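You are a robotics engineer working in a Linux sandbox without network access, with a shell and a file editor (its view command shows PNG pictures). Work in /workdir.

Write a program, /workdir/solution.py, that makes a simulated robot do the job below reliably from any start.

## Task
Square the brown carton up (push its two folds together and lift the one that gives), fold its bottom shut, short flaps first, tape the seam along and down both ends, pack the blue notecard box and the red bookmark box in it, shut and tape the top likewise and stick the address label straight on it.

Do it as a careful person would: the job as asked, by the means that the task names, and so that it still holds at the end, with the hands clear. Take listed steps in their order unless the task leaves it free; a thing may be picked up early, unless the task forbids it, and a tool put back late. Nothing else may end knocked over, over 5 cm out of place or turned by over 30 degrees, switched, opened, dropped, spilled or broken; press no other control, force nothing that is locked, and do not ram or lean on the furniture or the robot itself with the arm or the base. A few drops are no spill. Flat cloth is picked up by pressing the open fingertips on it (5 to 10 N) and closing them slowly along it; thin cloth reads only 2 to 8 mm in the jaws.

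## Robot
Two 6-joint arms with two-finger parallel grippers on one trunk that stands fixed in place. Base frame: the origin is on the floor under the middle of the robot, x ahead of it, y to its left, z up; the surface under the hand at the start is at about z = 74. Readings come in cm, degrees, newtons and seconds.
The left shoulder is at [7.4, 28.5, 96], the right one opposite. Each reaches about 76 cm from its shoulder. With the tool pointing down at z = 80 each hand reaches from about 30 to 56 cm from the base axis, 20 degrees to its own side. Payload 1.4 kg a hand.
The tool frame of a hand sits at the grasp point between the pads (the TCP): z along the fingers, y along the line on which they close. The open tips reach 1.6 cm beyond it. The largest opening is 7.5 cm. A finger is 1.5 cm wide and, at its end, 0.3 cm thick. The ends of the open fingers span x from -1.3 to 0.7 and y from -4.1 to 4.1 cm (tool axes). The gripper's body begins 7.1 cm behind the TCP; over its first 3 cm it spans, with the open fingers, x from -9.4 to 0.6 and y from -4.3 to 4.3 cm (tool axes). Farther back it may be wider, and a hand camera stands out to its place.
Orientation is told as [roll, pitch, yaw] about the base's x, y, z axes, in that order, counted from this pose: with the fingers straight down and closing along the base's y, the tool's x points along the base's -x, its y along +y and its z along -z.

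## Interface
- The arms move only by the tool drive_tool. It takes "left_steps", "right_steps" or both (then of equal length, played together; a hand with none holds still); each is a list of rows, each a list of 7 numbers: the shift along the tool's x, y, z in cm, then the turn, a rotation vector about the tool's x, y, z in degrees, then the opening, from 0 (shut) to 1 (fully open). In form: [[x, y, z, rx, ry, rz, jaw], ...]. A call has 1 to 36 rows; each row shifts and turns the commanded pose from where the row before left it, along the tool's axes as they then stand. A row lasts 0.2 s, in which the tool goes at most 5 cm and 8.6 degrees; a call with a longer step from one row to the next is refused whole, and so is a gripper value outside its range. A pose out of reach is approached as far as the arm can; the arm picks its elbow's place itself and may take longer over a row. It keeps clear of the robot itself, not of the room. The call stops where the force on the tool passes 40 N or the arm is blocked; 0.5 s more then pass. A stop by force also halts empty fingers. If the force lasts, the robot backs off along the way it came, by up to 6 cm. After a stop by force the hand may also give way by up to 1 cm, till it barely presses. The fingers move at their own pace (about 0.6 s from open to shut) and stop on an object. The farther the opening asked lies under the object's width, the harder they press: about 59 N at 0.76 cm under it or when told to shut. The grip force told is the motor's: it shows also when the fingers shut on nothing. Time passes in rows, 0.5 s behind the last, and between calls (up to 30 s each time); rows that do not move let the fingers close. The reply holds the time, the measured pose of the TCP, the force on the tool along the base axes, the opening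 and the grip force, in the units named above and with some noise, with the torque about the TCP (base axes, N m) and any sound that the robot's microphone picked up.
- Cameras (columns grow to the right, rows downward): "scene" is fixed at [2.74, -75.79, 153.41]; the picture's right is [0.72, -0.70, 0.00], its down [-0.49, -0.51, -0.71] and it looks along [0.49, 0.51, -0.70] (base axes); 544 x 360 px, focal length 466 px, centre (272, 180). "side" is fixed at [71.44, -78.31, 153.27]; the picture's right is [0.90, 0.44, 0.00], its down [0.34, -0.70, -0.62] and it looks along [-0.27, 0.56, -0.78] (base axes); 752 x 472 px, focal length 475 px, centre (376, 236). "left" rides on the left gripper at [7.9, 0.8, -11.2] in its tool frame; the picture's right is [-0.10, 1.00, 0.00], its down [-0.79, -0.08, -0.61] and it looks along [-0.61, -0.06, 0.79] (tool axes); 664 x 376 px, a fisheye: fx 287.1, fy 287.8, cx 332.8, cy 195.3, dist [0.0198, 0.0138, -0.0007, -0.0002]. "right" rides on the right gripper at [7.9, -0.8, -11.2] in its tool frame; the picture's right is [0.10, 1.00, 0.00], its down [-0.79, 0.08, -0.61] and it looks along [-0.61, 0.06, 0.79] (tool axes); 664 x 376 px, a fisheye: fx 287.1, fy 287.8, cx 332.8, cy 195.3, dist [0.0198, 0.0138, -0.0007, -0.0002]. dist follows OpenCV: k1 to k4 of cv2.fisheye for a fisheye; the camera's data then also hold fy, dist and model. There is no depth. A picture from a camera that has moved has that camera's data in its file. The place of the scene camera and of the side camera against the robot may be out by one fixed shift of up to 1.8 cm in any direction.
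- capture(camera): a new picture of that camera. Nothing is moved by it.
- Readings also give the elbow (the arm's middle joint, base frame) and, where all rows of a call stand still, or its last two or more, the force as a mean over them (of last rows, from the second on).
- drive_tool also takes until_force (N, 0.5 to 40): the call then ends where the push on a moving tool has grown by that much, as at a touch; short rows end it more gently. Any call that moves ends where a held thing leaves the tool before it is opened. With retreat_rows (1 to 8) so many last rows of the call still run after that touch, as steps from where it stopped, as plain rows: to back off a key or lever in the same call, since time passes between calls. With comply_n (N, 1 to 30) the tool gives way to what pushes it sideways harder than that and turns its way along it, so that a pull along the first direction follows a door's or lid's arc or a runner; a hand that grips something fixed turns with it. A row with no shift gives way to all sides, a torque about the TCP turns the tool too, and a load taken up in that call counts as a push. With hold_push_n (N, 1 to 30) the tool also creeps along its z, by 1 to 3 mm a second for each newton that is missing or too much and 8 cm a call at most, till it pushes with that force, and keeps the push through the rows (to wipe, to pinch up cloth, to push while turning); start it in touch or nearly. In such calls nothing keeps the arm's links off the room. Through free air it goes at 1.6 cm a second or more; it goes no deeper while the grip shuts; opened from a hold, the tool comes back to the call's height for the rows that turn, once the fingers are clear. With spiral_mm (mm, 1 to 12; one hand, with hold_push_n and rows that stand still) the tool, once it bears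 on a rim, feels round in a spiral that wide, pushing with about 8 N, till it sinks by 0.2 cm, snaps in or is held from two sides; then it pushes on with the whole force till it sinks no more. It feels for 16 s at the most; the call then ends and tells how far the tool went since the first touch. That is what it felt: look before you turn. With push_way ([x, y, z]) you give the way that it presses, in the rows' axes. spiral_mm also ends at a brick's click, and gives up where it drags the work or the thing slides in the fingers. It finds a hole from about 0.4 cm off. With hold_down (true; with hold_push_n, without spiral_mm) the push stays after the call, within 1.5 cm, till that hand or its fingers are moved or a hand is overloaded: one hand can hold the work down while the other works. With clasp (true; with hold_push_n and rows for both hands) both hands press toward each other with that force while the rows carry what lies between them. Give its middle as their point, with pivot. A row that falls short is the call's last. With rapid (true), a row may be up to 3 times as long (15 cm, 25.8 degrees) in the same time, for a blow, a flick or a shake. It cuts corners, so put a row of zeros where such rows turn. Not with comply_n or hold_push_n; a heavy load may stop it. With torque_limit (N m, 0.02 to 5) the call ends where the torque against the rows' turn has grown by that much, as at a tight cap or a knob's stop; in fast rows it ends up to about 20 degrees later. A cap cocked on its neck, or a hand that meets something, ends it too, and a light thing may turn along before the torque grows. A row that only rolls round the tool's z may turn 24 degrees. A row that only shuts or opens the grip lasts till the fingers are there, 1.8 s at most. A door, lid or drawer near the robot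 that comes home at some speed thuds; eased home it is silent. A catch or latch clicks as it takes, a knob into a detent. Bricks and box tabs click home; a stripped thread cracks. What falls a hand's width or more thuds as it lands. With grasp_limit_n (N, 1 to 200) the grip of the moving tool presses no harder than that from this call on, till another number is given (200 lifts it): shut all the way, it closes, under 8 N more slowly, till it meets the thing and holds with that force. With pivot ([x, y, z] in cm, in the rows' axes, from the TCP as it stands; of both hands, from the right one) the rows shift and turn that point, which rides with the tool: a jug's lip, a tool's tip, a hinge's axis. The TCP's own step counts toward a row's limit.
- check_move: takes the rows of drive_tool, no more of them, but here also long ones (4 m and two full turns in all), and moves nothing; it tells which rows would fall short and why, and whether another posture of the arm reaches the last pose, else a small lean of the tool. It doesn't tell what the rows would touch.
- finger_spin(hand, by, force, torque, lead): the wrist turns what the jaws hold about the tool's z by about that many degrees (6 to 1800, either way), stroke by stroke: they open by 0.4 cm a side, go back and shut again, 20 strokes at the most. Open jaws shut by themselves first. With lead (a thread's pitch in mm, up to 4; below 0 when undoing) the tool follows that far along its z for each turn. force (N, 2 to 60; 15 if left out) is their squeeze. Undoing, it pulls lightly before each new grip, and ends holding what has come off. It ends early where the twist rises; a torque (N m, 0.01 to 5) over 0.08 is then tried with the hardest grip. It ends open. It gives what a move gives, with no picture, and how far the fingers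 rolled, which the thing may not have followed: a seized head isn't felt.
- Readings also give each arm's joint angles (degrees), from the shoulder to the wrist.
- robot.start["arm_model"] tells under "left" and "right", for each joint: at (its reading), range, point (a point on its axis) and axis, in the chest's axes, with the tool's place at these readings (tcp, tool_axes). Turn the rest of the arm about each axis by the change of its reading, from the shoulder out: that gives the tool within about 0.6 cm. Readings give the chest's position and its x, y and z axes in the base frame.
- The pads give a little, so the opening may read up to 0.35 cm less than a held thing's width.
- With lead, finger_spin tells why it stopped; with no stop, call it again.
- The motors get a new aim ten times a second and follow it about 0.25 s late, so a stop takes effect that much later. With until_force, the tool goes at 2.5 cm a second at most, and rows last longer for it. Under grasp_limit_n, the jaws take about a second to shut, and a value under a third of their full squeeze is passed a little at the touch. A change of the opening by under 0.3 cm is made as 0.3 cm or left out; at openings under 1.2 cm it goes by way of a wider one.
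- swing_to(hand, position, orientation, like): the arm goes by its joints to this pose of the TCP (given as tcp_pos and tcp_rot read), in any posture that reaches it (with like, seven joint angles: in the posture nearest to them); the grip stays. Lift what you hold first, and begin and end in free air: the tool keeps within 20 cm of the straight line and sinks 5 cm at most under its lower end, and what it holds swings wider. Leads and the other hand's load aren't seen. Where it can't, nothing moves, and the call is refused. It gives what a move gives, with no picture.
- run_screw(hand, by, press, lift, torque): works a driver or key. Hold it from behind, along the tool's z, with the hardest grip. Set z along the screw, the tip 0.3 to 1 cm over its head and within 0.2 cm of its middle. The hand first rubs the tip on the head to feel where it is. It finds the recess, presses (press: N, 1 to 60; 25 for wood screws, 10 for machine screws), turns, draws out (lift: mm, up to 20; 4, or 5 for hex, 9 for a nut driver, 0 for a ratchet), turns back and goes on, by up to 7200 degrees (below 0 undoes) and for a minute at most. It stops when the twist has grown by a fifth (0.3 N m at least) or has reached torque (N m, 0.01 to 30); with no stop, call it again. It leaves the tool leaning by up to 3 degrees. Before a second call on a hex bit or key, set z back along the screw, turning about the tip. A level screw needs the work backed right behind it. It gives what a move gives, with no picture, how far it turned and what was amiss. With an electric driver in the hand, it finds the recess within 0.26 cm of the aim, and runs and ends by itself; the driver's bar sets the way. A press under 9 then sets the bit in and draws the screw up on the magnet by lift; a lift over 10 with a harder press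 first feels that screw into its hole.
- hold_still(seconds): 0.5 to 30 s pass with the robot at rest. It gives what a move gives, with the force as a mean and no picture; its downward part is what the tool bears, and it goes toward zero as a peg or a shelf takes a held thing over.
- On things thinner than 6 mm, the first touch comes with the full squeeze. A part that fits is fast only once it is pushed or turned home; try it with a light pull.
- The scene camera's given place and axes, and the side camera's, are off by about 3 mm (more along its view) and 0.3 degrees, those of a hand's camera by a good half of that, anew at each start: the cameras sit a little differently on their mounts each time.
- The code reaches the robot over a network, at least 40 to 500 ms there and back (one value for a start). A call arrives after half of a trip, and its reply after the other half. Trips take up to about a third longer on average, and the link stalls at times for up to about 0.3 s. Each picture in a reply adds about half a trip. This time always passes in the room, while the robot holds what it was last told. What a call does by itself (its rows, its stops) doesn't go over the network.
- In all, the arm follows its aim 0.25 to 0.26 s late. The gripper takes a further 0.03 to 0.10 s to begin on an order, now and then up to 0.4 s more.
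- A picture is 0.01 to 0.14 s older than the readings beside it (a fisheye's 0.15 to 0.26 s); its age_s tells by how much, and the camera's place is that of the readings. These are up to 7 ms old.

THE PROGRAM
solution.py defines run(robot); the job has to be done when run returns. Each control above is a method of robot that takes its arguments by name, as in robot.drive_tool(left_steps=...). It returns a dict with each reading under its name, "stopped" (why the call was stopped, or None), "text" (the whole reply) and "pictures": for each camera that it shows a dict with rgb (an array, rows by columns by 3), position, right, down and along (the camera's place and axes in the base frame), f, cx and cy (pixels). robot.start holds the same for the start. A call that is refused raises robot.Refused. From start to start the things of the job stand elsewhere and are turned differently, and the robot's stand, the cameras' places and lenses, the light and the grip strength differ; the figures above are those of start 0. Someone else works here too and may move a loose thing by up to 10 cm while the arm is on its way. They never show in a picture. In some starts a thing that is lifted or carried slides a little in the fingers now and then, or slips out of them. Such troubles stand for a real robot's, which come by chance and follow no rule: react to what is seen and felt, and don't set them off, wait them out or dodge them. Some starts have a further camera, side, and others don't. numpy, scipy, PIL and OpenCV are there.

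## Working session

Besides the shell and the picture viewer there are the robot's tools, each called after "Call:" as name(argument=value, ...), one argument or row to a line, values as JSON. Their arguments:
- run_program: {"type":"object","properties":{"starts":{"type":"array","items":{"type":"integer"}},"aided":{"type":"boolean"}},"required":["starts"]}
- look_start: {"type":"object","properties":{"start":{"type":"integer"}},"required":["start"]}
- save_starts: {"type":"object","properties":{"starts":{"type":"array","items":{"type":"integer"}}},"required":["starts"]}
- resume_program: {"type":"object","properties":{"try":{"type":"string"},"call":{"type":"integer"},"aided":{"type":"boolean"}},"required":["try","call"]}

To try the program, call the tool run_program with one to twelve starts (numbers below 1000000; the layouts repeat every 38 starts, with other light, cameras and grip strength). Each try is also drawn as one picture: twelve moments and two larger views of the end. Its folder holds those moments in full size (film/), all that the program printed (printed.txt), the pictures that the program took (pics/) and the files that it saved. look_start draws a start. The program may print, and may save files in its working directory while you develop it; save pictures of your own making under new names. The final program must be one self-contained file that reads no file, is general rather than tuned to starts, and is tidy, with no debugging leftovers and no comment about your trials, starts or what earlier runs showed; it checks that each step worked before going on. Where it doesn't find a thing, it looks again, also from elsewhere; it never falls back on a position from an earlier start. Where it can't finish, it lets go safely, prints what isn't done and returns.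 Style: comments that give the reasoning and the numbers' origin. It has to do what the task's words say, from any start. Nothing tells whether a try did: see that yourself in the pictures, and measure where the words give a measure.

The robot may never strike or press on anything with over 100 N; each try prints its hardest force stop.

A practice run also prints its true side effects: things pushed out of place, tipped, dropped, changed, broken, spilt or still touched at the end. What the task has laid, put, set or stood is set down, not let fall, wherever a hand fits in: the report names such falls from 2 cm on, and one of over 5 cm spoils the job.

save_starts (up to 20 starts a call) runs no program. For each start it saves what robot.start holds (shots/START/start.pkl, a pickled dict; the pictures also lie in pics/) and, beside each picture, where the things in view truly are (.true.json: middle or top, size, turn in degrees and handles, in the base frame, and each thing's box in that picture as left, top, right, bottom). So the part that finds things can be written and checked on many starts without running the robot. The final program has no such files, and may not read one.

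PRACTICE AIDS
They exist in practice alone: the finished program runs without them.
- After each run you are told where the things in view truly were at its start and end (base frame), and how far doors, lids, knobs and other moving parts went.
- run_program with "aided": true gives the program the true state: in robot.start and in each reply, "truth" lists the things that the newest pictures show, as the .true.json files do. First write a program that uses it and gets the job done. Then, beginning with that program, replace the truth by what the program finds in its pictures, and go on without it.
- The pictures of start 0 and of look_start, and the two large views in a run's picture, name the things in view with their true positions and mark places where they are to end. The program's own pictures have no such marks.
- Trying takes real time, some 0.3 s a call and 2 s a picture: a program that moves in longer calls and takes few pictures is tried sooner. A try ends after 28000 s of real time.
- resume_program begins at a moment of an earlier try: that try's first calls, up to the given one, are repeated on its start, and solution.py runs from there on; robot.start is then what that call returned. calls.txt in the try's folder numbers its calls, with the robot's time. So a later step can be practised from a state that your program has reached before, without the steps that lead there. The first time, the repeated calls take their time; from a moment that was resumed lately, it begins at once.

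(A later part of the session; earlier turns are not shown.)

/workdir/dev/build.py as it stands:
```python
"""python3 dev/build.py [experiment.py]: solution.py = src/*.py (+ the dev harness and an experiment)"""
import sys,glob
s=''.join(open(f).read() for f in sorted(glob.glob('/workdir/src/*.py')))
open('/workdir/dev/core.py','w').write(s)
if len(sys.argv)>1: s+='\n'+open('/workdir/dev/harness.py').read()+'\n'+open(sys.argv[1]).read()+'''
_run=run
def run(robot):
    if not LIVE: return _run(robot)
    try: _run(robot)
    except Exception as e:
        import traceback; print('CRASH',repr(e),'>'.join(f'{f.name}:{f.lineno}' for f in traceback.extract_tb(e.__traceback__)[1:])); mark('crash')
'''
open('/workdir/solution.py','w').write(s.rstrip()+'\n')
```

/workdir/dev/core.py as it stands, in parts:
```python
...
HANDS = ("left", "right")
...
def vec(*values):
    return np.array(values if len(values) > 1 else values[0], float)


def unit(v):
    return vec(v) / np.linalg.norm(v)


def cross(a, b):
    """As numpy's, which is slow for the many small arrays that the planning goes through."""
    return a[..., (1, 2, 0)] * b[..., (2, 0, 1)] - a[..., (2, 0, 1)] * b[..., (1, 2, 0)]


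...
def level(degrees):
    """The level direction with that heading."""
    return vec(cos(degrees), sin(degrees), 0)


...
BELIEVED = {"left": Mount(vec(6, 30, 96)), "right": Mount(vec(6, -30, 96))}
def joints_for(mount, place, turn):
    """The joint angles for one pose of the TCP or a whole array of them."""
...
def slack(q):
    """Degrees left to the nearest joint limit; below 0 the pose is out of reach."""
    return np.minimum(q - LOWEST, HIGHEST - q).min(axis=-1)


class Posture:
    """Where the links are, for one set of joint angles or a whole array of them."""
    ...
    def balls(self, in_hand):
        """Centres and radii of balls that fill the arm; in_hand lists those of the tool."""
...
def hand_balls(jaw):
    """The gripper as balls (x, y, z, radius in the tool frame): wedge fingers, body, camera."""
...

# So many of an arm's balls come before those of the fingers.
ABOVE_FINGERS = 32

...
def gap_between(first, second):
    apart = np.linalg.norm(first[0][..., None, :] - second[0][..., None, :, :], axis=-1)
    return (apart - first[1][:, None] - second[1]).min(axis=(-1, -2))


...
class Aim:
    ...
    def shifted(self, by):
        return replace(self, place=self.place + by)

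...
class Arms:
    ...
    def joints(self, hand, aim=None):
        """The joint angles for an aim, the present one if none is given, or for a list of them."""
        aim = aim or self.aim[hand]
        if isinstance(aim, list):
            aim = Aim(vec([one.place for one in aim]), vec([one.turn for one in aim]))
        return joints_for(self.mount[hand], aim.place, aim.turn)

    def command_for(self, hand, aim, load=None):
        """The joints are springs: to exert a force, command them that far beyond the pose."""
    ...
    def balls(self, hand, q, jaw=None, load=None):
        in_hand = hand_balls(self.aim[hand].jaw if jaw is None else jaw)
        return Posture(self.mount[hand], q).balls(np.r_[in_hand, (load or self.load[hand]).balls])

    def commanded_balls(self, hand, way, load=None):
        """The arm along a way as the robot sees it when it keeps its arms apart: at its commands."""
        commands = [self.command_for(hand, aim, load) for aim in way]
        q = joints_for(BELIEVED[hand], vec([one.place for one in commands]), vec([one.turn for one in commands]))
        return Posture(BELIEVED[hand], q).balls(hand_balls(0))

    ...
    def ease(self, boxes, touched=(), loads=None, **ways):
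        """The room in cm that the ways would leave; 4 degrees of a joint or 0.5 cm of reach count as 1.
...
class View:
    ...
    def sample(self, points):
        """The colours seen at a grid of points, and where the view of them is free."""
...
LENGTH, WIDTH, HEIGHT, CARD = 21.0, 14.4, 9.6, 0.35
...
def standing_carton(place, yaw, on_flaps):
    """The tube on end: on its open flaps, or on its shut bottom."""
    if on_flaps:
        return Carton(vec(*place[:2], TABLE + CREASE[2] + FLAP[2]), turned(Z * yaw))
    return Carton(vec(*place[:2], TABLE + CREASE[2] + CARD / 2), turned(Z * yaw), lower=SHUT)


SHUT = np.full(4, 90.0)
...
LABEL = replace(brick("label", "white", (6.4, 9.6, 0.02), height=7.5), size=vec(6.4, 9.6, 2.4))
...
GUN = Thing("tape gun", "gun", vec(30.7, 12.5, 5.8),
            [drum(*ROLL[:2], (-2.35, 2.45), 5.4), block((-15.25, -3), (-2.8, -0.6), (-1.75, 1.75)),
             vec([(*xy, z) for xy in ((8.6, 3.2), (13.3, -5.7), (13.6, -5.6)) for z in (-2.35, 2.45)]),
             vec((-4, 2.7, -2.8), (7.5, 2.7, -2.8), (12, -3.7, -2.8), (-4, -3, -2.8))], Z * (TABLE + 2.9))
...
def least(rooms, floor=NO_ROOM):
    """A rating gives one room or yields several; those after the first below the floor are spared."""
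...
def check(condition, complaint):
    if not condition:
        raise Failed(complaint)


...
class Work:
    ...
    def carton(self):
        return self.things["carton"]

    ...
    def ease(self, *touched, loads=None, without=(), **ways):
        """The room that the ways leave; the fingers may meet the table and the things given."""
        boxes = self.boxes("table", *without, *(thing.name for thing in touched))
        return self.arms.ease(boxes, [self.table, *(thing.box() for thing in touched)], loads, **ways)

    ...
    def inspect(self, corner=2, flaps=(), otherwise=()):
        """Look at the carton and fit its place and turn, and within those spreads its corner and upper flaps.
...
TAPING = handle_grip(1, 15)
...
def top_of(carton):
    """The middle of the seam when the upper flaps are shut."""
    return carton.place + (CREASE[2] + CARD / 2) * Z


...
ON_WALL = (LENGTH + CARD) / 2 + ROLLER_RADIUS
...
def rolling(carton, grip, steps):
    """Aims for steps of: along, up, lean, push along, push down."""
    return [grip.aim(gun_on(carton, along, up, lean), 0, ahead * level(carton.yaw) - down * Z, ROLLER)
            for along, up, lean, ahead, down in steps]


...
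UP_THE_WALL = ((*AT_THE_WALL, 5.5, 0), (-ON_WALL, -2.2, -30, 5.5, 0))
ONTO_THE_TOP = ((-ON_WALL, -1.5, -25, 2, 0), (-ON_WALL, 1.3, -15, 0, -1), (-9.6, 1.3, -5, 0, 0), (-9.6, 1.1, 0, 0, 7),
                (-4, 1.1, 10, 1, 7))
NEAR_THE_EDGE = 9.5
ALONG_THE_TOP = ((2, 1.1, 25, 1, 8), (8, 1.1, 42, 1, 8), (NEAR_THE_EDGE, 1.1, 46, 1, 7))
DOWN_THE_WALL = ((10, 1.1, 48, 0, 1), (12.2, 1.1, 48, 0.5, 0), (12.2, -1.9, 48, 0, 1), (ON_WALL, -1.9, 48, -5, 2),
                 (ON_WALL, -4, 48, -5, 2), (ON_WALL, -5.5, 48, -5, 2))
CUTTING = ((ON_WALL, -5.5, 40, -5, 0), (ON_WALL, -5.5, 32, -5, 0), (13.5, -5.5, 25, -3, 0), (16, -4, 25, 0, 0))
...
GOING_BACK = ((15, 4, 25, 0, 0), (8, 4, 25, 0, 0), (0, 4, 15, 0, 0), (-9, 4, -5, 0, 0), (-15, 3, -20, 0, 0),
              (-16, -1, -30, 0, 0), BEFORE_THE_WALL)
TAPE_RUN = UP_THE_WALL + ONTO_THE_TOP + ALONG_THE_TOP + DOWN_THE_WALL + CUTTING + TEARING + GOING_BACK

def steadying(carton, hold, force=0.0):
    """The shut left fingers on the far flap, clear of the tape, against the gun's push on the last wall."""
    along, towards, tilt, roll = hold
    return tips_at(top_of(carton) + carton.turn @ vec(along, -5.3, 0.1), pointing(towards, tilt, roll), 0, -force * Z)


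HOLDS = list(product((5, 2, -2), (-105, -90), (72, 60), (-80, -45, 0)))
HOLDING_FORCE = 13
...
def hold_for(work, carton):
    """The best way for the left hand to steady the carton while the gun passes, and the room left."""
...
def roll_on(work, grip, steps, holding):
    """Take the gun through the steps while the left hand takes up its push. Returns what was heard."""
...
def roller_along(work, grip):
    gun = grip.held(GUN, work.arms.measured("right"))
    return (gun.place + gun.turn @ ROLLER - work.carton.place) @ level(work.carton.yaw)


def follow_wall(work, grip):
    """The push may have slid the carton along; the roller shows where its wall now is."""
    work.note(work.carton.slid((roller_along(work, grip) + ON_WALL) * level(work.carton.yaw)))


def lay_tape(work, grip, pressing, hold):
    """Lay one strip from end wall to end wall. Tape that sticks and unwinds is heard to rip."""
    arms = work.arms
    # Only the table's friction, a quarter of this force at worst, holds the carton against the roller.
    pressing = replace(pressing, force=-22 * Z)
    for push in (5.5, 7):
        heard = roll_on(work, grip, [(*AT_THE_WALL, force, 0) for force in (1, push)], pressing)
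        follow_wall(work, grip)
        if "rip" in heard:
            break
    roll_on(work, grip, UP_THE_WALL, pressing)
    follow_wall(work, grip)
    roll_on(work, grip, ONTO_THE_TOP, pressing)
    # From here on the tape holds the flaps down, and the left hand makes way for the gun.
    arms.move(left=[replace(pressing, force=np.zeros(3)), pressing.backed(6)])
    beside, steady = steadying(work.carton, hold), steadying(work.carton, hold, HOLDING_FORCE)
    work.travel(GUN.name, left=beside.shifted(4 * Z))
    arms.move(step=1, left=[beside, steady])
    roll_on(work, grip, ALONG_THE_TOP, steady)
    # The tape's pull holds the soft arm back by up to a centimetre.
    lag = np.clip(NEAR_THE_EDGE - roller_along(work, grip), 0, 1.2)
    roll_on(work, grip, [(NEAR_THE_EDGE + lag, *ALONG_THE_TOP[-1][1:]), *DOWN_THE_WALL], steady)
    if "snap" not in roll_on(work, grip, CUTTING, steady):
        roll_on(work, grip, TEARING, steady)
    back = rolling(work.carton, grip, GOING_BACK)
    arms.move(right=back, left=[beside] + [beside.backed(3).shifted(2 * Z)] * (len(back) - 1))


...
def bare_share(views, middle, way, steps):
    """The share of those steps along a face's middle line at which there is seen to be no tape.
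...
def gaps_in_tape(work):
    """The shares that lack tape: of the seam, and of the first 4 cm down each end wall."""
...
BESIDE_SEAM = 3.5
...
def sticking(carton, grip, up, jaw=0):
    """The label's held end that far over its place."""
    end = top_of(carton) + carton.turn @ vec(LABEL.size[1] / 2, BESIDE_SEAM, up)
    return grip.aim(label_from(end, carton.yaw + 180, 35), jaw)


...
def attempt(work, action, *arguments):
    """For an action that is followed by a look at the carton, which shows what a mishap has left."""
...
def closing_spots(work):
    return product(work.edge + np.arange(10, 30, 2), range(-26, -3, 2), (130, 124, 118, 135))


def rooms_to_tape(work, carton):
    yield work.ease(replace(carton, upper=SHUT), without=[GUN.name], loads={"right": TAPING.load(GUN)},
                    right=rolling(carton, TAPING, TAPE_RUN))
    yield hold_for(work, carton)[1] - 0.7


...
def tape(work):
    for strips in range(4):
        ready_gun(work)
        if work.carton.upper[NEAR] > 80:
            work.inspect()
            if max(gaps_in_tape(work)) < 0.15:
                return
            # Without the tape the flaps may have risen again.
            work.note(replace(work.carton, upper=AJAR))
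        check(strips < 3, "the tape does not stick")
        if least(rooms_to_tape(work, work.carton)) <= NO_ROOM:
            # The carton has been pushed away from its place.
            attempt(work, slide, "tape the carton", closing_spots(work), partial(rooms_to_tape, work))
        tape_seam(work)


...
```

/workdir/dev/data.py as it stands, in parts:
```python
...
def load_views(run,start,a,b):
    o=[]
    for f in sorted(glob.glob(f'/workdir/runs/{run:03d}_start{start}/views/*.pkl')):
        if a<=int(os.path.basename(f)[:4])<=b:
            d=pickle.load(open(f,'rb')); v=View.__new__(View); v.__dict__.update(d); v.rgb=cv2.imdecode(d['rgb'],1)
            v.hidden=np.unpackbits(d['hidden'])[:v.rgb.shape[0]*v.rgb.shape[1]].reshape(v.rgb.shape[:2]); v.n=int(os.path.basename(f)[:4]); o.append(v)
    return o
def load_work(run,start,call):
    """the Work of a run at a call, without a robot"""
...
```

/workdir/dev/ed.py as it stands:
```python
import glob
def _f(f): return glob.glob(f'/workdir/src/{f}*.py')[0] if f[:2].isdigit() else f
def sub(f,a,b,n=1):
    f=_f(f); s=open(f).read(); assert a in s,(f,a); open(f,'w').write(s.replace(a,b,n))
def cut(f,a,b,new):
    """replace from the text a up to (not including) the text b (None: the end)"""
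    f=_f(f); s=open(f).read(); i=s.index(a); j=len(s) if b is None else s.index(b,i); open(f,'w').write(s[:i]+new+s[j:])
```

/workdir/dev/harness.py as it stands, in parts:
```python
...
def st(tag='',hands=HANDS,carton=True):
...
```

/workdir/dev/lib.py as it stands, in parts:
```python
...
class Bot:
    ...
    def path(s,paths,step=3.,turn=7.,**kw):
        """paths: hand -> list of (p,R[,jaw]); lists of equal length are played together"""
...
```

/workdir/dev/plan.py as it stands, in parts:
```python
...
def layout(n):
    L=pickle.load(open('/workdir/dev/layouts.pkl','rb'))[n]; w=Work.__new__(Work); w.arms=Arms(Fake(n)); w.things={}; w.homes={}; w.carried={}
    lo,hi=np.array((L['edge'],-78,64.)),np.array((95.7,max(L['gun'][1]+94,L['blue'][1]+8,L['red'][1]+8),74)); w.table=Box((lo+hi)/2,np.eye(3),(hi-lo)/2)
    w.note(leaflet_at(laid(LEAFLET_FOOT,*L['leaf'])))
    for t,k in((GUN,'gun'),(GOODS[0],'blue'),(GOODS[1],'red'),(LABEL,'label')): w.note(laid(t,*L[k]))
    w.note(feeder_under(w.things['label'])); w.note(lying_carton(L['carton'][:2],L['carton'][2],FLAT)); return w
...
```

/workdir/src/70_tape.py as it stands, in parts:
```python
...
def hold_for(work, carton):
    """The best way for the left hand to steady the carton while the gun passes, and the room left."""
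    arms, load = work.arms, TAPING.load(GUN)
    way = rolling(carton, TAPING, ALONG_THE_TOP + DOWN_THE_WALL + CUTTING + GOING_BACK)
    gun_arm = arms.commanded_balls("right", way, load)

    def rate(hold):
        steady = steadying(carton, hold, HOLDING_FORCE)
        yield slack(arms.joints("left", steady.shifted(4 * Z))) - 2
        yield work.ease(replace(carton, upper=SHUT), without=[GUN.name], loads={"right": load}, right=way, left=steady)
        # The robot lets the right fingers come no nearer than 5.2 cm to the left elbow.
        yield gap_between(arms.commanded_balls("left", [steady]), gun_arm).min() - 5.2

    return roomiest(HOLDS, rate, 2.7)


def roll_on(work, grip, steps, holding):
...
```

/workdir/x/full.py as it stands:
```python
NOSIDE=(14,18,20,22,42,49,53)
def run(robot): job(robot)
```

```bash
cd /workdir && cat > /tmp/e1.py <<'EOF'
from ed import *
sub('70','''ONTO_THE_TOP = ((-ON_WALL, -1.5, -25, 2, 0), (-ON_WALL, 1.3, -15, 0, -1), (-9.6, 1.3, -5, 0, 0), (-9.6, 1.1, 0, 0, 7),
                (-4, 1.1, 10, 1, 7))
NEAR_THE_EDGE = 9.5
ALONG_THE_TOP = ((2, 1.1, 25, 1, 8), (8, 1.1, 42, 1, 8), (NEAR_THE_EDGE, 1.1, 46, 1, 7))
''','''OVER_THE_EDGE = ((-ON_WALL, -1.5, -25, 2, 0), (-ON_WALL, 1.3, -15, 0, -1), (-9.6, 1.3, -5, 0, 0))
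ONTO_THE_TOP = (OVER_THE_EDGE[-1], (-9.6, 1.1, 0, 0, 7), (-4, 1.1, 10, 1, 7))
ALONG_THE_TOP = ((2, 1.1, 25, 1, 8), (8, 1.1, 42, 1, 8), (9.5, 1.1, 46, 1, 7))
''')
sub('70','TAPE_RUN = UP_THE_WALL + ONTO_THE_TOP +','TAPE_RUN = UP_THE_WALL + OVER_THE_EDGE + ONTO_THE_TOP +')
sub('70','''def follow_wall(work, grip):''','''def caught_up(work, grip, steps):
    """The steps, farther on by what the roller is behind the first: the tape's pull holds the soft arm back."""
    lag = np.clip(steps[0][0] - roller_along(work, grip), 0, 1.2)
    return [(along + lag, *rest) for along, *rest in steps]


def follow_wall(work, grip):''')
sub('70','''    roll_on(work, grip, ONTO_THE_TOP, pressing)
''','''    roll_on(work, grip, OVER_THE_EDGE, pressing)
    roll_on(work, grip, caught_up(work, grip, ONTO_THE_TOP), pressing)
    check(roller_along(work, grip) > -8, "the roller has not got onto the top")
''')
sub('70','''    # The tape's pull holds the soft arm back by up to a centimetre.
    lag = np.clip(NEAR_THE_EDGE - roller_along(work, grip), 0, 1.2)
    roll_on(work, grip, [(NEAR_THE_EDGE + lag, *ALONG_THE_TOP[-1][1:]), *DOWN_THE_WALL], steady)
''','''    roll_on(work, grip, [*caught_up(work, grip, ALONG_THE_TOP[-1:]), *DOWN_THE_WALL], steady)
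''')
sub('90','''            attempt(work, slide, "tape the carton", closing_spots(work), partial(rooms_to_tape, work))
''','''            attempt(work, slide, "tape the carton", closing_spots(work), partial(rooms_to_tape, work))
            check(least(rooms_to_tape(work, work.inspect()), -3) > -3, "there is no room to tape the carton")
''')
EOF
PYTHONPATH=dev python3 /tmp/e1.py; cat src/75_turn.py; cat dev/mock.py; cat dev/plan.py | head -60
```

```text
# ---------------------------------------------------------------- turning the carton over

# Ways to set a hand against an end wall: its slant off the wall's normal, the side that it comes
# from (0: the shut end, 90: the near long wall), and its roll. In all, the idle finger clears the carton.
CLASPS = [(*way, roll) for way in ((40, 60), (40, 75), (40, 45), (50, 60), (50, 75), (30, 60), (30, 75), (30, 45),
                                   (30, 20), (30, 0), (40, 0)) for roll in (90, 270)]
# The wrists follow the tipping carton only this far. The table then turns it on between the pads.
FOLLOWED = 60


def clasping(carton, hand, style, force=0.0, off=0.0):
    """Only the pads have much friction, so the open jaws straddle the corner and one pad's edge presses."""
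    (slant, around, roll), (d, n, u) = style, carton.turn.T
    around += max(0, np.degrees(np.arccos(min(1, u[2]))) - FOLLOWED)
    out, whence = d if hand == "left" else -d, u * cos(around) + n * sin(around)
    turn = axes(-out * cos(slant) - whence * sin(slant), whence) @ turned(Z * roll)
    pad = -np.sign(whence @ turn[:, 1]) * OPENING / 2 * Y
    point = carton.place + 4 * n + out * ((LENGTH + CARD) / 2 + off)
    return replace(tips_at(point - turn @ pad, turn, 1, -force * out), contact=TIP + pad)


def at_foot(tube, hand, style, force=0.0, off=0.0):
    """Shut fingertips low against a short wall, clear of it if it overhangs, and of the table, on which they would jam."""
    (slant, roll), side = style, 1 if hand == "left" else -1
    out, tilt = side * level(tube.yaw), 38 + max(0, side * (tube.corner - 90))
    point = tube.walls()[0][3] + out * (LENGTH / 2 + off) + 1.5 * Z
    return tips_at(point, pointing(heading(-out) + slant, tilt, roll), 0, -force * out)


def clasp_style(work, hand, poses):
    """The best way for that hand to press on the carton, as a function like the two above, and the room left."""
    def rate(style):
        way = [style(pose) for pose in poses]
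        ends = [style(pose, off=2.5) for pose in (poses[0], poses[-1])]
        return min(work.ease(without=["carton"], **{hand: way + ends}), work.ease(poses[0], **{hand: way[0]}))

    # Unless an end is shut, a squeeze anywhere but at the foot would shear the lying tube.
    firm = max(*poses[0].upper, *poses[0].lower) > 80
    pressing, styles = (clasping, CLASPS) if firm else (at_foot, [(0, 90), (0, -90), (-25, 90), (25, -90)])
    return roomiest((partial(pressing, hand=hand, style=style) for style in styles), rate)


def rooms_to_clasp(work, poses):
    yield work.passage(poses)
    for hand in HANDS[::-1]:
        yield clasp_style(work, hand, poses)[1]


def clasp(work, poses):
    """Take the carton between both hands through the poses."""
    arms, styles = work.arms, {hand: clasp_style(work, hand, poses)[0] for hand in HANDS}

    def both(carton, force=0.0, off=0.0):
        return {hand: styles[hand](carton, force=force, off=off) for hand in HANDS}

    work.travel(**both(poses[0], 0, 2.5))
    # It weighs 1 N; 8 N gives friction to spare and leaves the walls flat.
    arms.move(step=1, **together([both(poses[0], force) for force in (0, 8)]))
    arms.move(step=1, turn=3, **together([both(pose, 8) for pose in poses]))
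    arms.move(step=1, **together([both(poses[-1]), both(poses[-1], 0, 2.5)]))
    work.note(poses[-1])


def laying(standing):
    """The carton on its way from standing on its open flaps to lying with them towards the robot.

    It is turned in the air, set on the far flap's edge, and laid over that edge.
    """
    way = [standing]
    for angle, away, clear in ((0, 0, 1.5), (15, 0, 1.5), (30, -1, 1.5), (45, -2, 1.5), (FOLLOWED, -3, 0.5),
                               (70, -1, 0), (80, 1, 0), (90, 3, -0.2)):
        pose = tipped(standing.place + away * level(standing.yaw - 90), standing.yaw, angle - 90, 90)
        way.append(replace(pose, upper=SHUT,
                           place=pose.place + (TABLE + clear - np.concatenate(replace(pose, upper=SHUT).parts())[:, 2].min()) * Z))
    return way


def slide(work, what, spots, rate):
    """Slide the carton between both hands to the nearest of the spots that suits."""
    def rooms_at(place):
        yield work.over_table(place.box().corners()) + 3
        yield work.gap_round(place) + 1
        yield from rate(place)
        yield from (room + 0.5 for room in rooms_to_clasp(work, sliding(work.carton, place)))

    clasp(work, sliding(work.carton, choose_place(what, work.carton, spots, rooms_at)))
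    work.inspect()


def lay_down(work):
    """Slide the carton to where both hands can tip it over and one can then raise it, and tip it."""
    def rate(standing):
        way = laying(standing)
        yield from rooms_to_clasp(work, way)
        yield room_to_pinch(work, way[-1])

    for enough in (1.5, 0.5):
        if least(rate(work.carton)) < enough:
            slide(work, "tip the carton over", product(work.edge + np.arange(9, 28, 3), range(-22, 0, 4), (95, 85, 105)), rate)
    standing = work.carton
    clasp(work, laying(standing))
    check(work.inspect(otherwise=[standing]).turn[2, 1] > 0.9, "the carton has not tipped over")
"""dry run of solution.py without physics: python3 dev/mock.py LAYOUT... [-v]   (a resumed experiment ignores LAYOUT)"""
import sys,runpy,pickle,os,io,contextlib,traceback,time; sys.path.insert(0,'/workdir/dev')
import numpy as np, lib
from scipy.spatial.transform import Rotation as Ro
class Refused(Exception): pass
class Mock:
    Refused=Refused
    def __init__(s,n):
        s.start=pickle.load(open(f'/workdir/shots/{n}/start.pkl','rb')); s.r=dict(s.start); s.n=s.rows=s.pics=0
        s.cmd={h:(np.array(s.r[h+'_tcp_pos']),lib.rpy2R(s.r[h+'_tcp_rot'])) for h in('left','right')}
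    def resume(s,r,command):
        s.start={**s.start,**r}; s.r=dict(s.start); s.cmd={h:(a.place,a.turn) for h,a in command.items()}
    def rep(s):
        s.n+=1; s.r=dict(s.r); s.r['t']+=1
        for h,(p,R) in s.cmd.items(): s.r[h+'_tcp_pos']=list(p); s.r[h+'_tcp_rot']=list(lib.R2rpy(R))
        s.r['stopped']=None; s.r['heard']='rip'; return s.r
    def swing_to(s,**k): return s.rep()
    def drive_tool(s,left_steps=None,right_steps=None,**kw):
        s.rows+=len(left_steps or right_steps)
        assert not(left_steps and right_steps) or len(left_steps)==len(right_steps)
        for h,rows in(('left',left_steps),('right',right_steps)):
            if rows is None: continue
            assert 1<=len(rows)<=36
            p,R=s.cmd[h]
            for r in rows:
                r=np.array(r); assert np.linalg.norm(r[:3])<=5 and np.linalg.norm(r[3:6])<=8.6 and 0<=r[6]<=1,r
                p=p+R@r[:3]; R=R@Ro.from_rotvec(r[3:6],degrees=True).as_matrix()
            s.r[h+'_grip_width']=7.5*r[6]; s.cmd[h]=(p,R)
        return s.rep()
    def hold_still(s,seconds): return s.rep()
os.makedirs('/tmp/mock',exist_ok=True); os.chdir('/tmp/mock')
args=[a for a in sys.argv[1:] if a!='-v']
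for n in(range(38) if args==['all'] else map(int,args or ['0'])):
    G={'__name__':'sol'}; sys.modules['sol']=type(sys)('sol'); exec(compile(open('/workdir/solution.py').read(),'/workdir/solution.py','exec'),G); g=type('g',(),G); m=Mock(n); W=G['Work']
    def survey(w):
        L=pickle.load(open('/workdir/dev/layouts.pkl','rb'))[n]; laid=G['laid']
        lo,hi=np.array((L['edge'],-78,64.)),np.array((95.7,max(L['gun'][1]+94,L['blue'][1]+8,L['red'][1]+8),74)); w.table=G['Box']((lo+hi)/2,np.eye(3),(hi-lo)/2)
        w.note(G['leaflet_at'](laid(G['LEAFLET_FOOT'],*L['leaf'])))
        for t,k in((G['GUN'],'gun'),(G['GOODS'][0],'blue'),(G['GOODS'][1],'red'),(G['LABEL'],'label')): w.note(laid(t,*L[k]))
        w.note(G['feeder_under'](w.things['label'])); w.note(G['lying_carton'](L['carton'][:2],L['carton'][2],G['FLAT'])); w.rest('left','right')
    def picture(s,*c): m.pics+=len(c); return []
    G["STEPS"]=(("survey",survey),)+G["STEPS"][1:]; W.picture=picture; W.fit=lambda s,t,*a,**k:t; W.match=lambda *a:1; G["best_fit"]=lambda s,shape,spread:shape(0*spread); G["bare_share"]=lambda *a:0; G["lies_inside"]=lambda w,g:True; G["survey"]=survey; G["follow_wall"]=lambda *a:None; check=G['check']; choose=G['choose']; notes=[]
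    G['check']=lambda ok,why: check(ok,why) if 'no room' in why else None
    def spy(what,c,rate,*a,**k):
        t=time.time(); r=choose(what,c,rate,*a,**k); e=G['least'](rate(r))
        if e<min(1.,k.get('ample',9)) or time.time()-t>8: notes.append(f'{what[:9]}={e:.1f}/{time.time()-t:.0f}s')
        return r
    bp=G['best_place']
    def spy2(thing,spots,rate,*a,**k):
        t=time.time(); r,e=bp(thing,spots,rate,*a,**k); f=sys._getframe(1); who=f.f_locals.get('what',f.f_code.co_name)[:9]
        if e<1.5 or time.time()-t>8 or '-v' in sys.argv:
            rs=[]
            for x in rate(r):
                rs.append(x)
                if x<=-1: break
            notes.append(f'{who}@{r.place[0]:.0f},{r.place[1]:.0f},{r.yaw:.0f}={e:.1f}#{np.argmin(rs)}/{time.time()-t:.0f}s')
        return r,e
    G['best_place']=spy2
    if os.environ.get('TRACE'): G['Failed'].__init__=lambda e,*a:print('TRACE',a,'>'.join(f.name for f in traceback.extract_stack()[:-1] if 'solution' in f.filename))
    G['choose']=spy; G['MOCK']=True; t=time.time(); out=io.StringIO(); res='ok'
    with contextlib.redirect_stdout(sys.stdout if '-v' in sys.argv else out):
        try: G['run'](m)
        except Exception as e: res=f'{type(e).__name__} {e} @'+'>'.join(f'{f.name}:{f.lineno}' for f in traceback.extract_tb(e.__traceback__)[1:] if 'solution' in f.filename)
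    pickle.dump(G['state'](G['W']),open(f'/tmp/mock/last{n}.pkl','wb')) if 'W' in G else None
    say=[l for l in out.getvalue().splitlines() if l.startswith(('Not done','Trying','Looking','>'))]
    print(n,res,f'{m.n}c {m.rows}r {m.pics}p {time.time()-t:.0f}s',*notes,*say)
"""top views of layouts / Work states"""
import sys; sys.path.insert(0,'/workdir/dev')
from data import *
def layout(n):
    L=pickle.load(open('/workdir/dev/layouts.pkl','rb'))[n]; w=Work.__new__(Work); w.arms=Arms(Fake(n)); w.things={}; w.homes={}; w.carried={}
    lo,hi=np.array((L['edge'],-78,64.)),np.array((95.7,max(L['gun'][1]+94,L['blue'][1]+8,L['red'][1]+8),74)); w.table=Box((lo+hi)/2,np.eye(3),(hi-lo)/2)
    w.note(leaflet_at(laid(LEAFLET_FOOT,*L['leaf'])))
    for t,k in((GUN,'gun'),(GOODS[0],'blue'),(GOODS[1],'red'),(LABEL,'label')): w.note(laid(t,*L[k]))
    w.note(feeder_under(w.things['label'])); w.note(lying_carton(L['carton'][:2],L['carton'][2],FLAT)); return w
H=dict(vars(__import__('core'))); exec(open('/workdir/dev/harness.py').read(),H); why=H['why']
def last(n):
    w=Work.__new__(Work); w.arms=Arms(Fake(0)); w.eyes=Eyes.__new__(Eyes)
    for o,d in zip((w,w.arms,w.eyes),H['thaw'](pickle.load(open(f'/tmp/mock/last{n}.pkl','rb')))): o.__dict__.update(d)
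    return w
def draw(w,title='',k=2.6,extra=()):
    im=np.full((int(85*k),int(125*k),3),255,'u1'); px=lambda p:np.int32(np.c_[(45-p[:,1])*k,(95-p[:,0])*k])
    cv2.fillConvexPoly(im,cv2.convexHull(px(w.table.corners())),(215,215,215))
    for y in range(-70,50,10): cv2.line(im,*map(tuple,px(vec([(0,y),(99,y)])).tolist()),(190,190,190) if y else (120,120,120))
    for x in range(20,90,10): cv2.line(im,*map(tuple,px(vec([(x,-99),(x,99)])).tolist()),(190,190,190) if x!=50 else (120,120,120))
    C={'carton':(60,130,190),'tape gun':(0,0,150),'blue notecard box':(255,0,0),'red bookmark box':(0,0,255),'label':(255,255,255)}
    for n,t in sorted(w.things.items(),key=lambda a:a[0]=='label'):
        for p in t.parts(): cv2.fillConvexPoly(im,cv2.convexHull(px(p)),C.get(n,(90,90,90)))
    for t in extra: cv2.polylines(im,[cv2.convexHull(px(t.box().corners()))],1,(0,160,0))
    cv2.putText(im,str(title),(3,16),0,.55,(0,0,0),2); return im
def sheet(ims,c=4):
    ims=list(ims); ims+=[ims[0]*0]*(-len(ims)%c); cv2.imwrite('/workdir/v/a.png',np.vstack([np.hstack(ims[i:i+c]) for i in range(0,len(ims),c)]))
if __name__=='__main__': sheet(draw(layout(int(n)),n) for n in sys.argv[1:])
```

```bash
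cd /workdir && python3 dev/build.py x/full.py && cat > /tmp/h1.py <<'EOF'
import sys; sys.path.insert(0,'/workdir/dev')
from plan import *
w=layout(10); 
for n in ('blue notecard box','red bookmark box'): del w.things[n]
load=TAPING.load(GUN)
def parts(carton,hold):
    arms=w.arms; way=rolling(carton,TAPING,ALONG_THE_TOP+DOWN_THE_WALL+CUTTING+GOING_BACK)
    cm=[arms.command_for('right',a,load) for a in way]
    q=joints_for(BELIEVED['right'],vec([o.place for o in cm]),vec([o.turn for o in cm]))
    steady=steadying(carton,hold,HOLDING_FORCE); L=arms.commanded_balls('left',[steady])
    R=Posture(BELIEVED['right'],q).balls(hand_balls(0))
    Hd=Posture(w.arms.mount['right'],arms.joints('right',way)).balls(load.balls); Hd=(Hd[0][:,12:],Hd[1][12:])
    La=arms.balls('left',arms.joints('left',[steady]),0)
    return (slack(arms.joints('left',steady.shifted(4*Z)))-2, w.ease(replace(carton,upper=SHUT),without=[GUN.name],loads={'right':load},right=way,left=steady), gap_between(L,R).min()-5.2, gap_between((La[0][:,:10],La[1][:10]),Hd).min())
for pl,yaw,fl in (((38.6,-17.3),119,True),((41,-17),130,True),((40,-17),125,True),((39,-17),126,True),((44,-17),130,False),((42.5,-17),125,False),((38,-13),118,False),((40,-20),118,False)):
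    c=standing_carton(pl,yaw,fl); h,r=hold_for(w,c); print(pl,yaw,fl,h,round(r,2),np.round(parts(c,h),1))
    alls=[(min(p[0],p[1],p[2],p[3]-5.2),h2,np.round(p,1)) for h2 in HOLDS for p in [parts(c,h2)]]
    print('    ',max(alls,key=lambda a:a[0]))
EOF
python3 /tmp/h1.py
```

```text
(38.6, -17.3) 119 True (5, -105, 72, -80) 0.69 [19.2  2.9  0.7  3.3]
     (np.float64(-1.6971119094847555), (5, -105, 72, -45), array([20. ,  2.8,  0.1,  3.5]))
(41, -17) 130 True (5, -105, 72, -80) 3.02 [18.5  3.   4.5  7.2]
     (np.float64(2.632443731057389), (5, -90, 72, -80), array([30.1,  2.9,  4.1,  7.8]))
(40, -17) 125 True (5, -105, 72, -80) 2.98 [18.7  3.   3.   5.2]
     (np.float64(0.5536744582703088), (5, -90, 72, -80), array([30.3,  2.2,  2.5,  5.8]))
(39, -17) 126 True (5, -105, 72, -80) 2.99 [19.1  3.   3.7  5.8]
     (np.float64(1.3446357491417231), (5, -90, 72, -80), array([30.9,  2.4,  3. ,  6.5]))
(44, -17) 130 False (5, -105, 72, -80) 3.02 [17.6  3.   3.8  6.3]
     (np.float64(2.306388270088501), (5, -90, 72, -45), array([29.8,  2.7,  2.5,  7.5]))
(42.5, -17) 125 False (5, -105, 72, -80) 2.21 [17.9  2.5  2.2  4.4]
     (np.float64(0.8992635827163209), (5, -105, 72, 0), array([19.4,  1.7,  1.4,  6.1]))
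(38, -13) 118 False (-2, -90, 60, -80) -1.07 [39.2 -1.1 -4.   0.2]
     (np.float64(-2.189675566720881), (5, -90, 72, -80), array([27.4,  0.4, -2.2,  3.3]))
(40, -20) 118 False (5, -105, 72, -80) 0.55 [20.3  1.5  0.6  3.5]
     (np.float64(-0.7808739746651598), (5, -90, 72, -80), array([32.7,  0.6,  0.5,  4.4]))
```

```bash
cd /workdir && cat >> /tmp/h1.py <<'EOF'
print()
for pl,yaw,fl in (((38.6,-17.3),119,True),((41,-17),130,True),((40,-17),125,True),((42.5,-17),125,False),((38,-13),118,False),((40,-20),118,False)):
    c=standing_carton(pl,yaw,fl)
    alls=[(round(float(min(p[0],p[1],p[2],p[3]-5.2)),1),h2,np.round(p,1)) for h2 in product((7,5,2),(-115,-105,-90,-75),(80,72,60),(-80,-45,0)) if slack(w.arms.joints('left',steadying(c,h2)))>0 for p in [parts(c,h2)]]
    print(pl,yaw,fl,*sorted(alls,key=lambda a:-a[0])[:4],sep='\n   ')
EOF
python3 /tmp/h1.py | tail -31
```

```text
   (2.5, (7, -105, 80, -80), array([11.6,  2.5,  5.4,  7.9]))
   (2.5, (5, -105, 80, 0), array([13.9,  2.8,  3.8,  7.7]))
   (2.5, (5, -90, 80, -80), array([26.2,  2.9,  4.5,  7.7]))
(40, -17)
   125
   True
   (1.2, (7, -105, 80, -45), array([12.3,  2.4,  3.5,  6.4]))
   (1.2, (7, -90, 80, -80), array([25.4,  2.4,  3.6,  6.4]))
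   (1.1, (7, -90, 72, -80), array([29.4,  2.3,  3.1,  6.3]))
   (0.9, (7, -105, 80, 0), array([13.3,  2.3,  2.9,  6.1]))
(42.5, -17)
   125
   False
   (1.6, (7, -90, 72, -80), array([28.2,  2.3,  2.4,  6.8]))
   (1.4, (7, -105, 80, 0), array([12.1,  2.3,  2.3,  6.6]))
   (1.3, (7, -105, 72, 0), array([18.7,  2.2,  1.8,  6.5]))
   (1.3, (7, -90, 60, -80), array([36.8,  1.6,  1.9,  6.5]))
(38, -13)
   118
   False
   (-1.6, (7, -90, 72, -80), array([26.1,  0.4, -1.6,  4.2]))
   (-1.7, (7, -105, 80, 0), array([10.2,  0.4, -1.7,  4.7]))
   (-1.7, (7, -90, 72, -45), array([27.4,  0.4, -1.7,  3.8]))
   (-1.8, (7, -90, 80, -45), array([22.7,  0.4, -1.8,  4. ]))
(40, -20)
   118
   False
   (0.1, (7, -105, 72, -45), array([20.4,  1.5,  0.7,  5.3]))
   (-0.0, (7, -105, 80, -45), array([14.4,  1.5,  1.1,  5.2]))
   (-0.2, (7, -115, 80, 0), array([7.7, 1.5, 0.9, 5. ]))
   (-0.4, (7, -90, 80, -80), array([28.1,  1.5,  1.1,  4.8]))
```

```bash
cd /workdir && cat > /tmp/e1.py <<'EOF'
from ed import *
sub('70','''    gun_arm = arms.commanded_balls("right", way, load)
''','''    gun_arm, laden = arms.commanded_balls("right", way, load), arms.balls("right", arms.joints("right", way), 0, load)
''')
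sub('70','''        yield gap_between(arms.commanded_balls("left", [steady]), gun_arm).min() - 5.2
''','''        yield gap_between(arms.commanded_balls("left", [steady]), gun_arm).min() - 5.2
        # The gun's handle swings out towards that elbow, whose bracket is 4.5 cm wider than its balls.
        centres, radii = arms.balls("left", arms.joints("left", steady))
        yield gap_between((centres[:ABOVE_WRIST], radii[:ABOVE_WRIST]), laden).min() - 4.5
''')
sub('10','''# So many of an arm's balls come before those of the fingers.
ABOVE_FINGERS = 32''','''# So many of an arm's balls come before those of the wrist, and before those of the fingers.
ABOVE_WRIST, ABOVE_FINGERS = 10, 32''')
sub('70',"whose bracket is 4.5 cm wider than its balls.","and needs nearly as much.")
EOF
PYTHONPATH=dev python3 /tmp/e1.py; grep -n "nearly as much" src/70_tape.py; cat dev/ends.py; ./lg 99:49 | tail -30
```

```text
67:        # The gun's handle swings out towards that elbow, and needs nearly as much.
"""ends RUN:START...: seam and both end walls at every tape check, rectified"""
import sys; sys.path.insert(0,'/workdir/dev')
from plan import *
import re
rows=[]
for a in sys.argv[1:]:
    run,s,*only=map(int,a.split(':')); L=open(f'runs/{run:03d}_start{s}/log.txt').read()
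    for m in re.finditer(r'#(\d+) seen .*\[90 90 90 90\]',L):
        n=int(m[1]); step=int(re.findall(r'== (\d+) ',L[:m.start()])[-1])+1
        if step not in(7,14) or only and step not in only: continue
        w=load_work(run,s,n+1); c=w.carton; A=load_views(run,s,n+1,n+12); V=[v for v in A if v.camera in HANDS][:2]; A=V+[v for v in A if v.camera not in HANDS][:len(w.eyes.fixed)]
        d=level(c.yaw); top=top_of(c); ends=[(top+o*(LENGTH+CARD)/2,o) for o in(d,-d)]
        g=[bare_share(A,top,(d,Z),np.arange(-10,10,.25)),*(bare_share(A,e,(-Z,o),np.arange(1.2,4,.2)) for e,o in ends)]; print(s,step,n,np.round(g,2))
        for v in V:
            out=d if v.camera=='left' else -d; e=top+out*(LENGTH+CARD)/2; k=10
            t=np.arange(-11,10,1/k)[:,None,None]; u=np.arange(-6,6,1/k)[None,:,None]
            P=e+np.where(t<0,t*out,-t*Z)+u*cross(Z,out); im=np.clip(v.sample(P)[0],0,255).astype('u1').copy()
            for z in (0,3,5): cv2.line(im,(0,(z+11)*k),(10,(z+11)*k),(0,0,255),2)
            cv2.putText(im,f'{s}@{n} '+('far' if v.camera=='left' else '1st'),(2,14),0,.45,(0,0,255),1); rows.append(im)
rows+=[rows[0]*0]*(-len(rows)%10)
cv2.imwrite('v/a.png',np.vstack([np.hstack(rows[i:i+10]) for i in range(0,len(rows),10)])[...,::-1])
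--- 099_start49
no side camera
offset [0.2 0.1 0]
 =0@55 =1@71 =2@87
 #120 seen [39.3 -12.8 81.2] hd84 c77 [0 0 0 0] m0.99 | [39.1 -12.7 81.5] hd84 sh78
 =3@120
 #136 seen [40.5 -14.5 86.2] hd128 c109 [0 0 0 0] m0.98 | [40.4 -14.6 86.1] hd129 sh70 B:0,-0,0,-8 T:0,-0,1,0
 =4@136
 #179 seen [39.7 -14.4 86.2] hd128 c93 [ 69 107 -1 -9] m0.98 | [39.8 -14.4 86.1] hd129 sh87 B:79,78,-1,-6 T:0,-0,0,1
 =5@179
 #209 seen [38.6 -14.6 86.2] hd124 c91 [88 92 40 47] m0.91 | [38.5 -14.6 86.1] hd124 sh87 B:89,89,48,46 T:0,-0,1,0
 =6@209
 #274 seen [38.8 -14.5 86.2] hd126 c93 [90 90 90 90] m1.00 | [38.9 -14.6 86.1] hd127 sh87 T:0,-0,1,-0
 =7@282
 #294 seen [40.2 -14.1 86.2] hd107 c93 [90 90 90 90] m0.98 | [40.2 -14.0 86.1] hd107 sh87 T:0,-0,1,-0
 #309 seen [42.6 -13.3 81.2] hd108 c93 [90 90 90 90] m0.98 | [42.6 -13.4 81.6] hd107 sh87 T:0,-0,1,0
 =8@309
 #325 seen [36.8 -4.2 79.0] hd100 c87 [0 0 0 0] m0.99 | [36.7 -4.2 79.0] hd100 sh87 T:-0,0,-3,0
 =9@325 =10@344 =11@362
 #406 seen [44.0 -11.7 79.0] hd135 c88 [84 84 -1 -2] m0.88 | [44.0 -11.6 79.0] hd135 sh87 T:77,84,-0,1
 =12@406
 #436 seen [43.7 -11.1 79.0] hd135 c89 [85 86 46 48] m0.91 | [43.7 -11.1 79.0] hd135 sh88 T:88,88,48,48
 =13@436
 #501 seen [43.9 -11.3 79.0] hd135 c89 [90 90 90 90] m1.00 | [43.9 -11.3 79.0] hd134 sh88 T:90,90,90,90
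 #574 seen [44.7 -12.1 79.0] hd135 c89 [90 90 90 90] m1.00 | [44.7 -12.1 79.0] hd134 sh88 T:90,90,90,90
 =14@582 =15@604 =16@620 =17@636
 #644 seen [44.8 -11.9 79.0] hd134 c88 [90 90 90 90] m0.99 | [44.7 -12.1 79.0] hd134 sh88 T:90,90,90,90
 =18@649
> label [0.5 3.4 5.0] turn0.6 tilt0 z[83.9, 84.0]
```

```bash
cd /workdir && python3 dev/build.py x/full.py && cat > /tmp/b1.py <<'EOF'
import sys; sys.path.insert(0,'/workdir/dev')
from plan import *
import re,pickle
out=[]
for dd in sorted(glob.glob('runs/09[5-9]_start*')):
    run=int(dd[5:8]); s=int(dd.split('start')[-1])
    try: L=open(dd+'/log.txt').read()
    except: continue
    for m in re.finditer(r'#(\d+) seen .*\[90 90 90 90\].*',L):
        n=int(m[1]); st=re.findall(r'== (\d+) ',L[:m.start()])
        if not st or int(st[-1])+1 not in(7,14): continue
        try:
            w=load_work(run,s,n+1); c=w.carton; A=load_views(run,s,n+1,n+12); V=[v for v in A if v.camera in HANDS][:2]; A=V+[v for v in A if v.camera not in HANDS][:len(w.eyes.fixed)]
        except Exception as e: print(run,s,n,'x',e); continue
        d=level(c.yaw); top=top_of(c); ends=[(top+o*(LENGTH+CARD)/2,o) for o in(d,-d)]
        S=[]
        for middle,way,steps in [(top,(d,Z),np.arange(-10,10,.25))]+[(e,(-Z,o),np.arange(1.2,4,.2)) for e,o in ends]:
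            across=np.arange(-6,6.1,.25); P=middle+steps[:,None,None]*way[0]+across[:,None]*cross(*way)
            S.append([(v.camera,*v.sample(P),(unit(v.place-middle)@way[1]-.25)*v.focal[0]/np.linalg.norm(v.place-middle)) for v in A])
        g=[bare_share(A,top,(d,Z),np.arange(-10,10,.25)),*(bare_share(A,e,(-Z,o),np.arange(1.2,4,.2)) for e,o in ends)]
        out.append((run,s,n,S,g))
        if max(g)>0.02: print(run,s,n,np.round(g,2))
print(len(out)); pickle.dump(out,open('/tmp/bare.pkl','wb'))
EOF
time python3 /tmp/b1.py
```

```text
97 45 413 [0.8 1.  1. ]
97 45 605 [0.78 1.   1.  ]
97 45 797 [0.81 1.   1.  ]
97 67 347 [0.02 0.36 0.  ]
97 67 507 [0.   0.36 0.  ]
97 67 864 [0.64 1.   1.  ]
98 40 274 [0.02 0.36 1.  ]
98 40 357 [0.   0.43 0.  ]
98 45 282 [0.68 1.   0.  ]
98 47 290 [0.01 0.36 0.  ]
98 49 287 [0.04 0.36 0.  ]
98 49 361 [0.1  0.43 0.  ]
98 49 437 [0.   0.71 0.  ]
98 49 517 [0.   0.64 0.14]
98 51 1078 [0.02 0.   0.  ]
98 67 325 [0.01 0.36 1.  ]
98 67 405 [0.02 0.36 0.  ]
99 10 290 [0. 1. 0.]
99 10 368 [0. 1. 0.]
99 10 449 [0. 1. 0.]
99 10 530 [0.02 0.   0.  ]
99 10 775 [1. 1. 0.]
99 10 809 [0.57 1.   1.  ]
99 10 852 [1. 1. 0.]
99 10 909 [1. 1. 0.]
99 10 943 [0.68 1.   1.  ]
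99 14 278 [0.12 0.   0.  ]
99 14 508 [0.57 1.   0.  ]
99 14 600 [0.3 1.  0. ]
99 14 614 [0.31 1.   0.  ]
99 14 698 [0.22 1.   0.  ]
99 14 712 [0.24 1.   0.  ]
99 22 277 [0.09 0.   0.  ]
99 49 274 [0.12 0.   0.  ]
99 49 501 [0.24 0.   0.  ]
83
real	0m24.744s
user	0m24.362s
sys	0m0.372s
```

```bash
cd /workdir && cat > /tmp/e1.py <<'EOF'
from ed import *
sub('90','''            if max(gaps_in_tape(work)) < 0.15:
''','''            # Glare can hide a quarter of the tape on the seam; a strip that breaks off leaves an end bare too.
            if np.less(gaps_in_tape(work), (0.35, 0.15, 0.15)).all():
''')
sub('80','''    """The label's held end that far over its place."""
    end = top_of(carton) + carton.turn @ vec(LABEL.size[1] / 2, BESIDE_SEAM, up)''','''    """The label's held end that far over its place. The label slopes, so its far end lands 0.7 cm short."""
    end = top_of(carton) + carton.turn @ vec(LABEL.size[1] / 2 - 0.7, BESIDE_SEAM, up)''')
EOF
PYTHONPATH=dev python3 /tmp/e1.py; cat x/full.py; cat dev/all.sh; python3 dev/build.py x/full.py && time bash dev/all.sh
```

```text
NOSIDE=(14,18,20,22,42,49,53)
def run(robot): job(robot)
cd /workdir
python3 dev/mock.py $(seq 0 2 37) > /tmp/m0.txt & python3 dev/mock.py $(seq 1 2 37) > /tmp/m1.txt; wait
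sort -n /tmp/m0.txt /tmp/m1.txt | sed -E 's/ [0-9]+r [0-9]+p//; s/take the @[-0-9,]+=0.4#5\/[0-9]+s/LS/' | awk 'NF>4' | cut -c1-300
Still running in the background as job /tmp/bash_jobs.1000/f2102b5494ba (pid 7053).
```

```bash
cat /tmp/bash_jobs.1000/f2102b5494ba/stdout | tail -42
```

```text
NOSIDE=(14,18,20,22,42,49,53)
def run(robot): job(robot)
cd /workdir
python3 dev/mock.py $(seq 0 2 37) > /tmp/m0.txt & python3 dev/mock.py $(seq 1 2 37) > /tmp/m1.txt; wait
sort -n /tmp/m0.txt /tmp/m1.txt | sed -E 's/ [0-9]+r [0-9]+p//; s/take the @[-0-9,]+=0.4#5\/[0-9]+s/LS/' | awk 'NF>4' | cut -c1-300
2 ok 154c 14s Not done 8 tipping the carton over: the left hand finds no free way to [31. -4. 87.] #154
3 ok 369c 40s close the@44,-19,130=2.0#8/18s
4 ok 173c 18s Not done 8 tipping the carton over: the left hand finds no free way to [31. -4. 87.] #173
5 ok 357c 44s close the@42,-15,130=1.3#7/27s
6 ok 364c 45s close the@41,-15,130=1.5#7/30s
9 ok 372c 46s close the@41,-15,130=1.5#7/28s
10 ok 360c 40s close the@42,-15,130=1.2#7/24s > #17 carry blue by travel -0.1 lb47-label@0:-0.1 lb47-red boo@6:1.4
11 ok 358c 42s close the@42,-15,130=1.2#7/26s
12 ok 118c 33s close the@44,-18,118=-1.0#0/10s hold the =-0.0/0s tape the @46,-8,124=-1.1#0/18s Looking again: there is no room to close the carton Looking again: there is no room to tape the carton Not done 7 taping the bottom: there is no room to tape the carton #118
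13 ok 380c 31s close the@44,-16,135=1.8#8/9s
14 ok 360c 40s close the@42,-15,130=1.2#7/25s
15 ok 360c 39s close the@41,-15,130=1.5#7/26s
16 ok 377c 35s close the@43,-22,127=1.8#4/14s
18 ok 360c 38s close the@42,-15,130=1.2#7/24s > #17 carry blue by travel 0.2 lb46-label f@9:0.2 lb46-label@7:0.7
19 ok 358c 36s close the@42,-15,130=1.2#7/23s
20 ok 378c 39s close the@42,-15,130=1.2#7/22s
21 ok 107c 25s close the@44,-18,118=-1.0#0/9s hold the =-0.0/0s tape the @60,-14,118=-1.1#1/13s Looking again: there is no room to close the carton Looking again: there is no room to tape the carton Not done 7 taping the bottom: there is no room to tape the carton #107
22 ok 173c 13s > #27 carry blue by travel -0.7 lb47-label@8:-0.7 lb47-label f@10:0.8 Not done 8 tipping the carton over: the left hand finds no free way to [31. -4. 87.] #173
23 ok 360c 37s close the@42,-15,130=1.2#7/22s
24 ok 134c 26s close the@44,-18,118=-1.0#0/9s hold the =-0.0/0s tape the @52,-4,135=-1.0#1/12s Looking again: there is no room to close the carton Looking again: there is no room to tape the carton Not done 7 taping the bottom: there is no room to tape the carton #134
25 ok 127c 24s close the@52,-8,118=-1.0#1/8s hold the =-0.0/0s tape the @52,-10,124=-1.1#1/9s > #27 carry blue by travel -0.2 lb44-label@5:-0.2 lb44-label f@7:-0.1 Looking again: there is no room to close the carton Looking again: there is no room to tape the carton Not done 7 taping the bottom: the
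26 ok 171c 16s Not done 8 tipping the carton over: the left hand finds no free way to [31. -4. 87.] #171
28 ok 371c 25s > #17 carry blue by travel -0.1 lb47-label@5:-0.1 lb47-label f@7:0.6
29 ok 400c 34s drag the =0.9/0s square th=0.8/0s raise the@38,-22,97=0.6#2/1s > #303 carry tape by travel 0.5 rb61-carton@10:0.5 rb10-wally@0:3.5 > #335 carry tape by travel 0.5 rb61-carton@5:0.5 rb10-wally@16:3.4
30 ok 370c 35s close the@42,-15,130=1.2#7/23s
31 ok 128c 30s close the@60,-8,130=-1.0#1/9s hold the =-0.0/0s tape the @46,-14,124=-1.1#0/16s Looking again: there is no room to close the carton Looking again: there is no room to tape the carton Not done 7 taping the bottom: there is no room to tape the carton #128
32 ok 368c 26s bring_fla@39,-18,100=1.4#5/2s bring_fla@39,-18,100=1.4#5/2s close the@45,-12,130=-0.4#8/5s pack the @38,-4,91=1.4#0/0s close the@46,-18,130=1.4#8/4s
33 ok 355c 37s close the@42,-15,130=1.2#7/22s
34 ok 359c 40s close the@42,-15,130=1.2#7/24s
35 ok 360c 38s close the@42,-15,130=1.2#7/21s > #17 carry blue by travel -0.2 lb47-label@6:-0.2 lb46-red boo@7:1.4
36 ok 180c 17s Not done 8 tipping the carton over: the left hand finds no free way to [31. -4. 87.] #180
37 ok 172c 19s Not done 8 tipping the carton over: the left hand finds no free way to [33. -4. 88.] #172
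```

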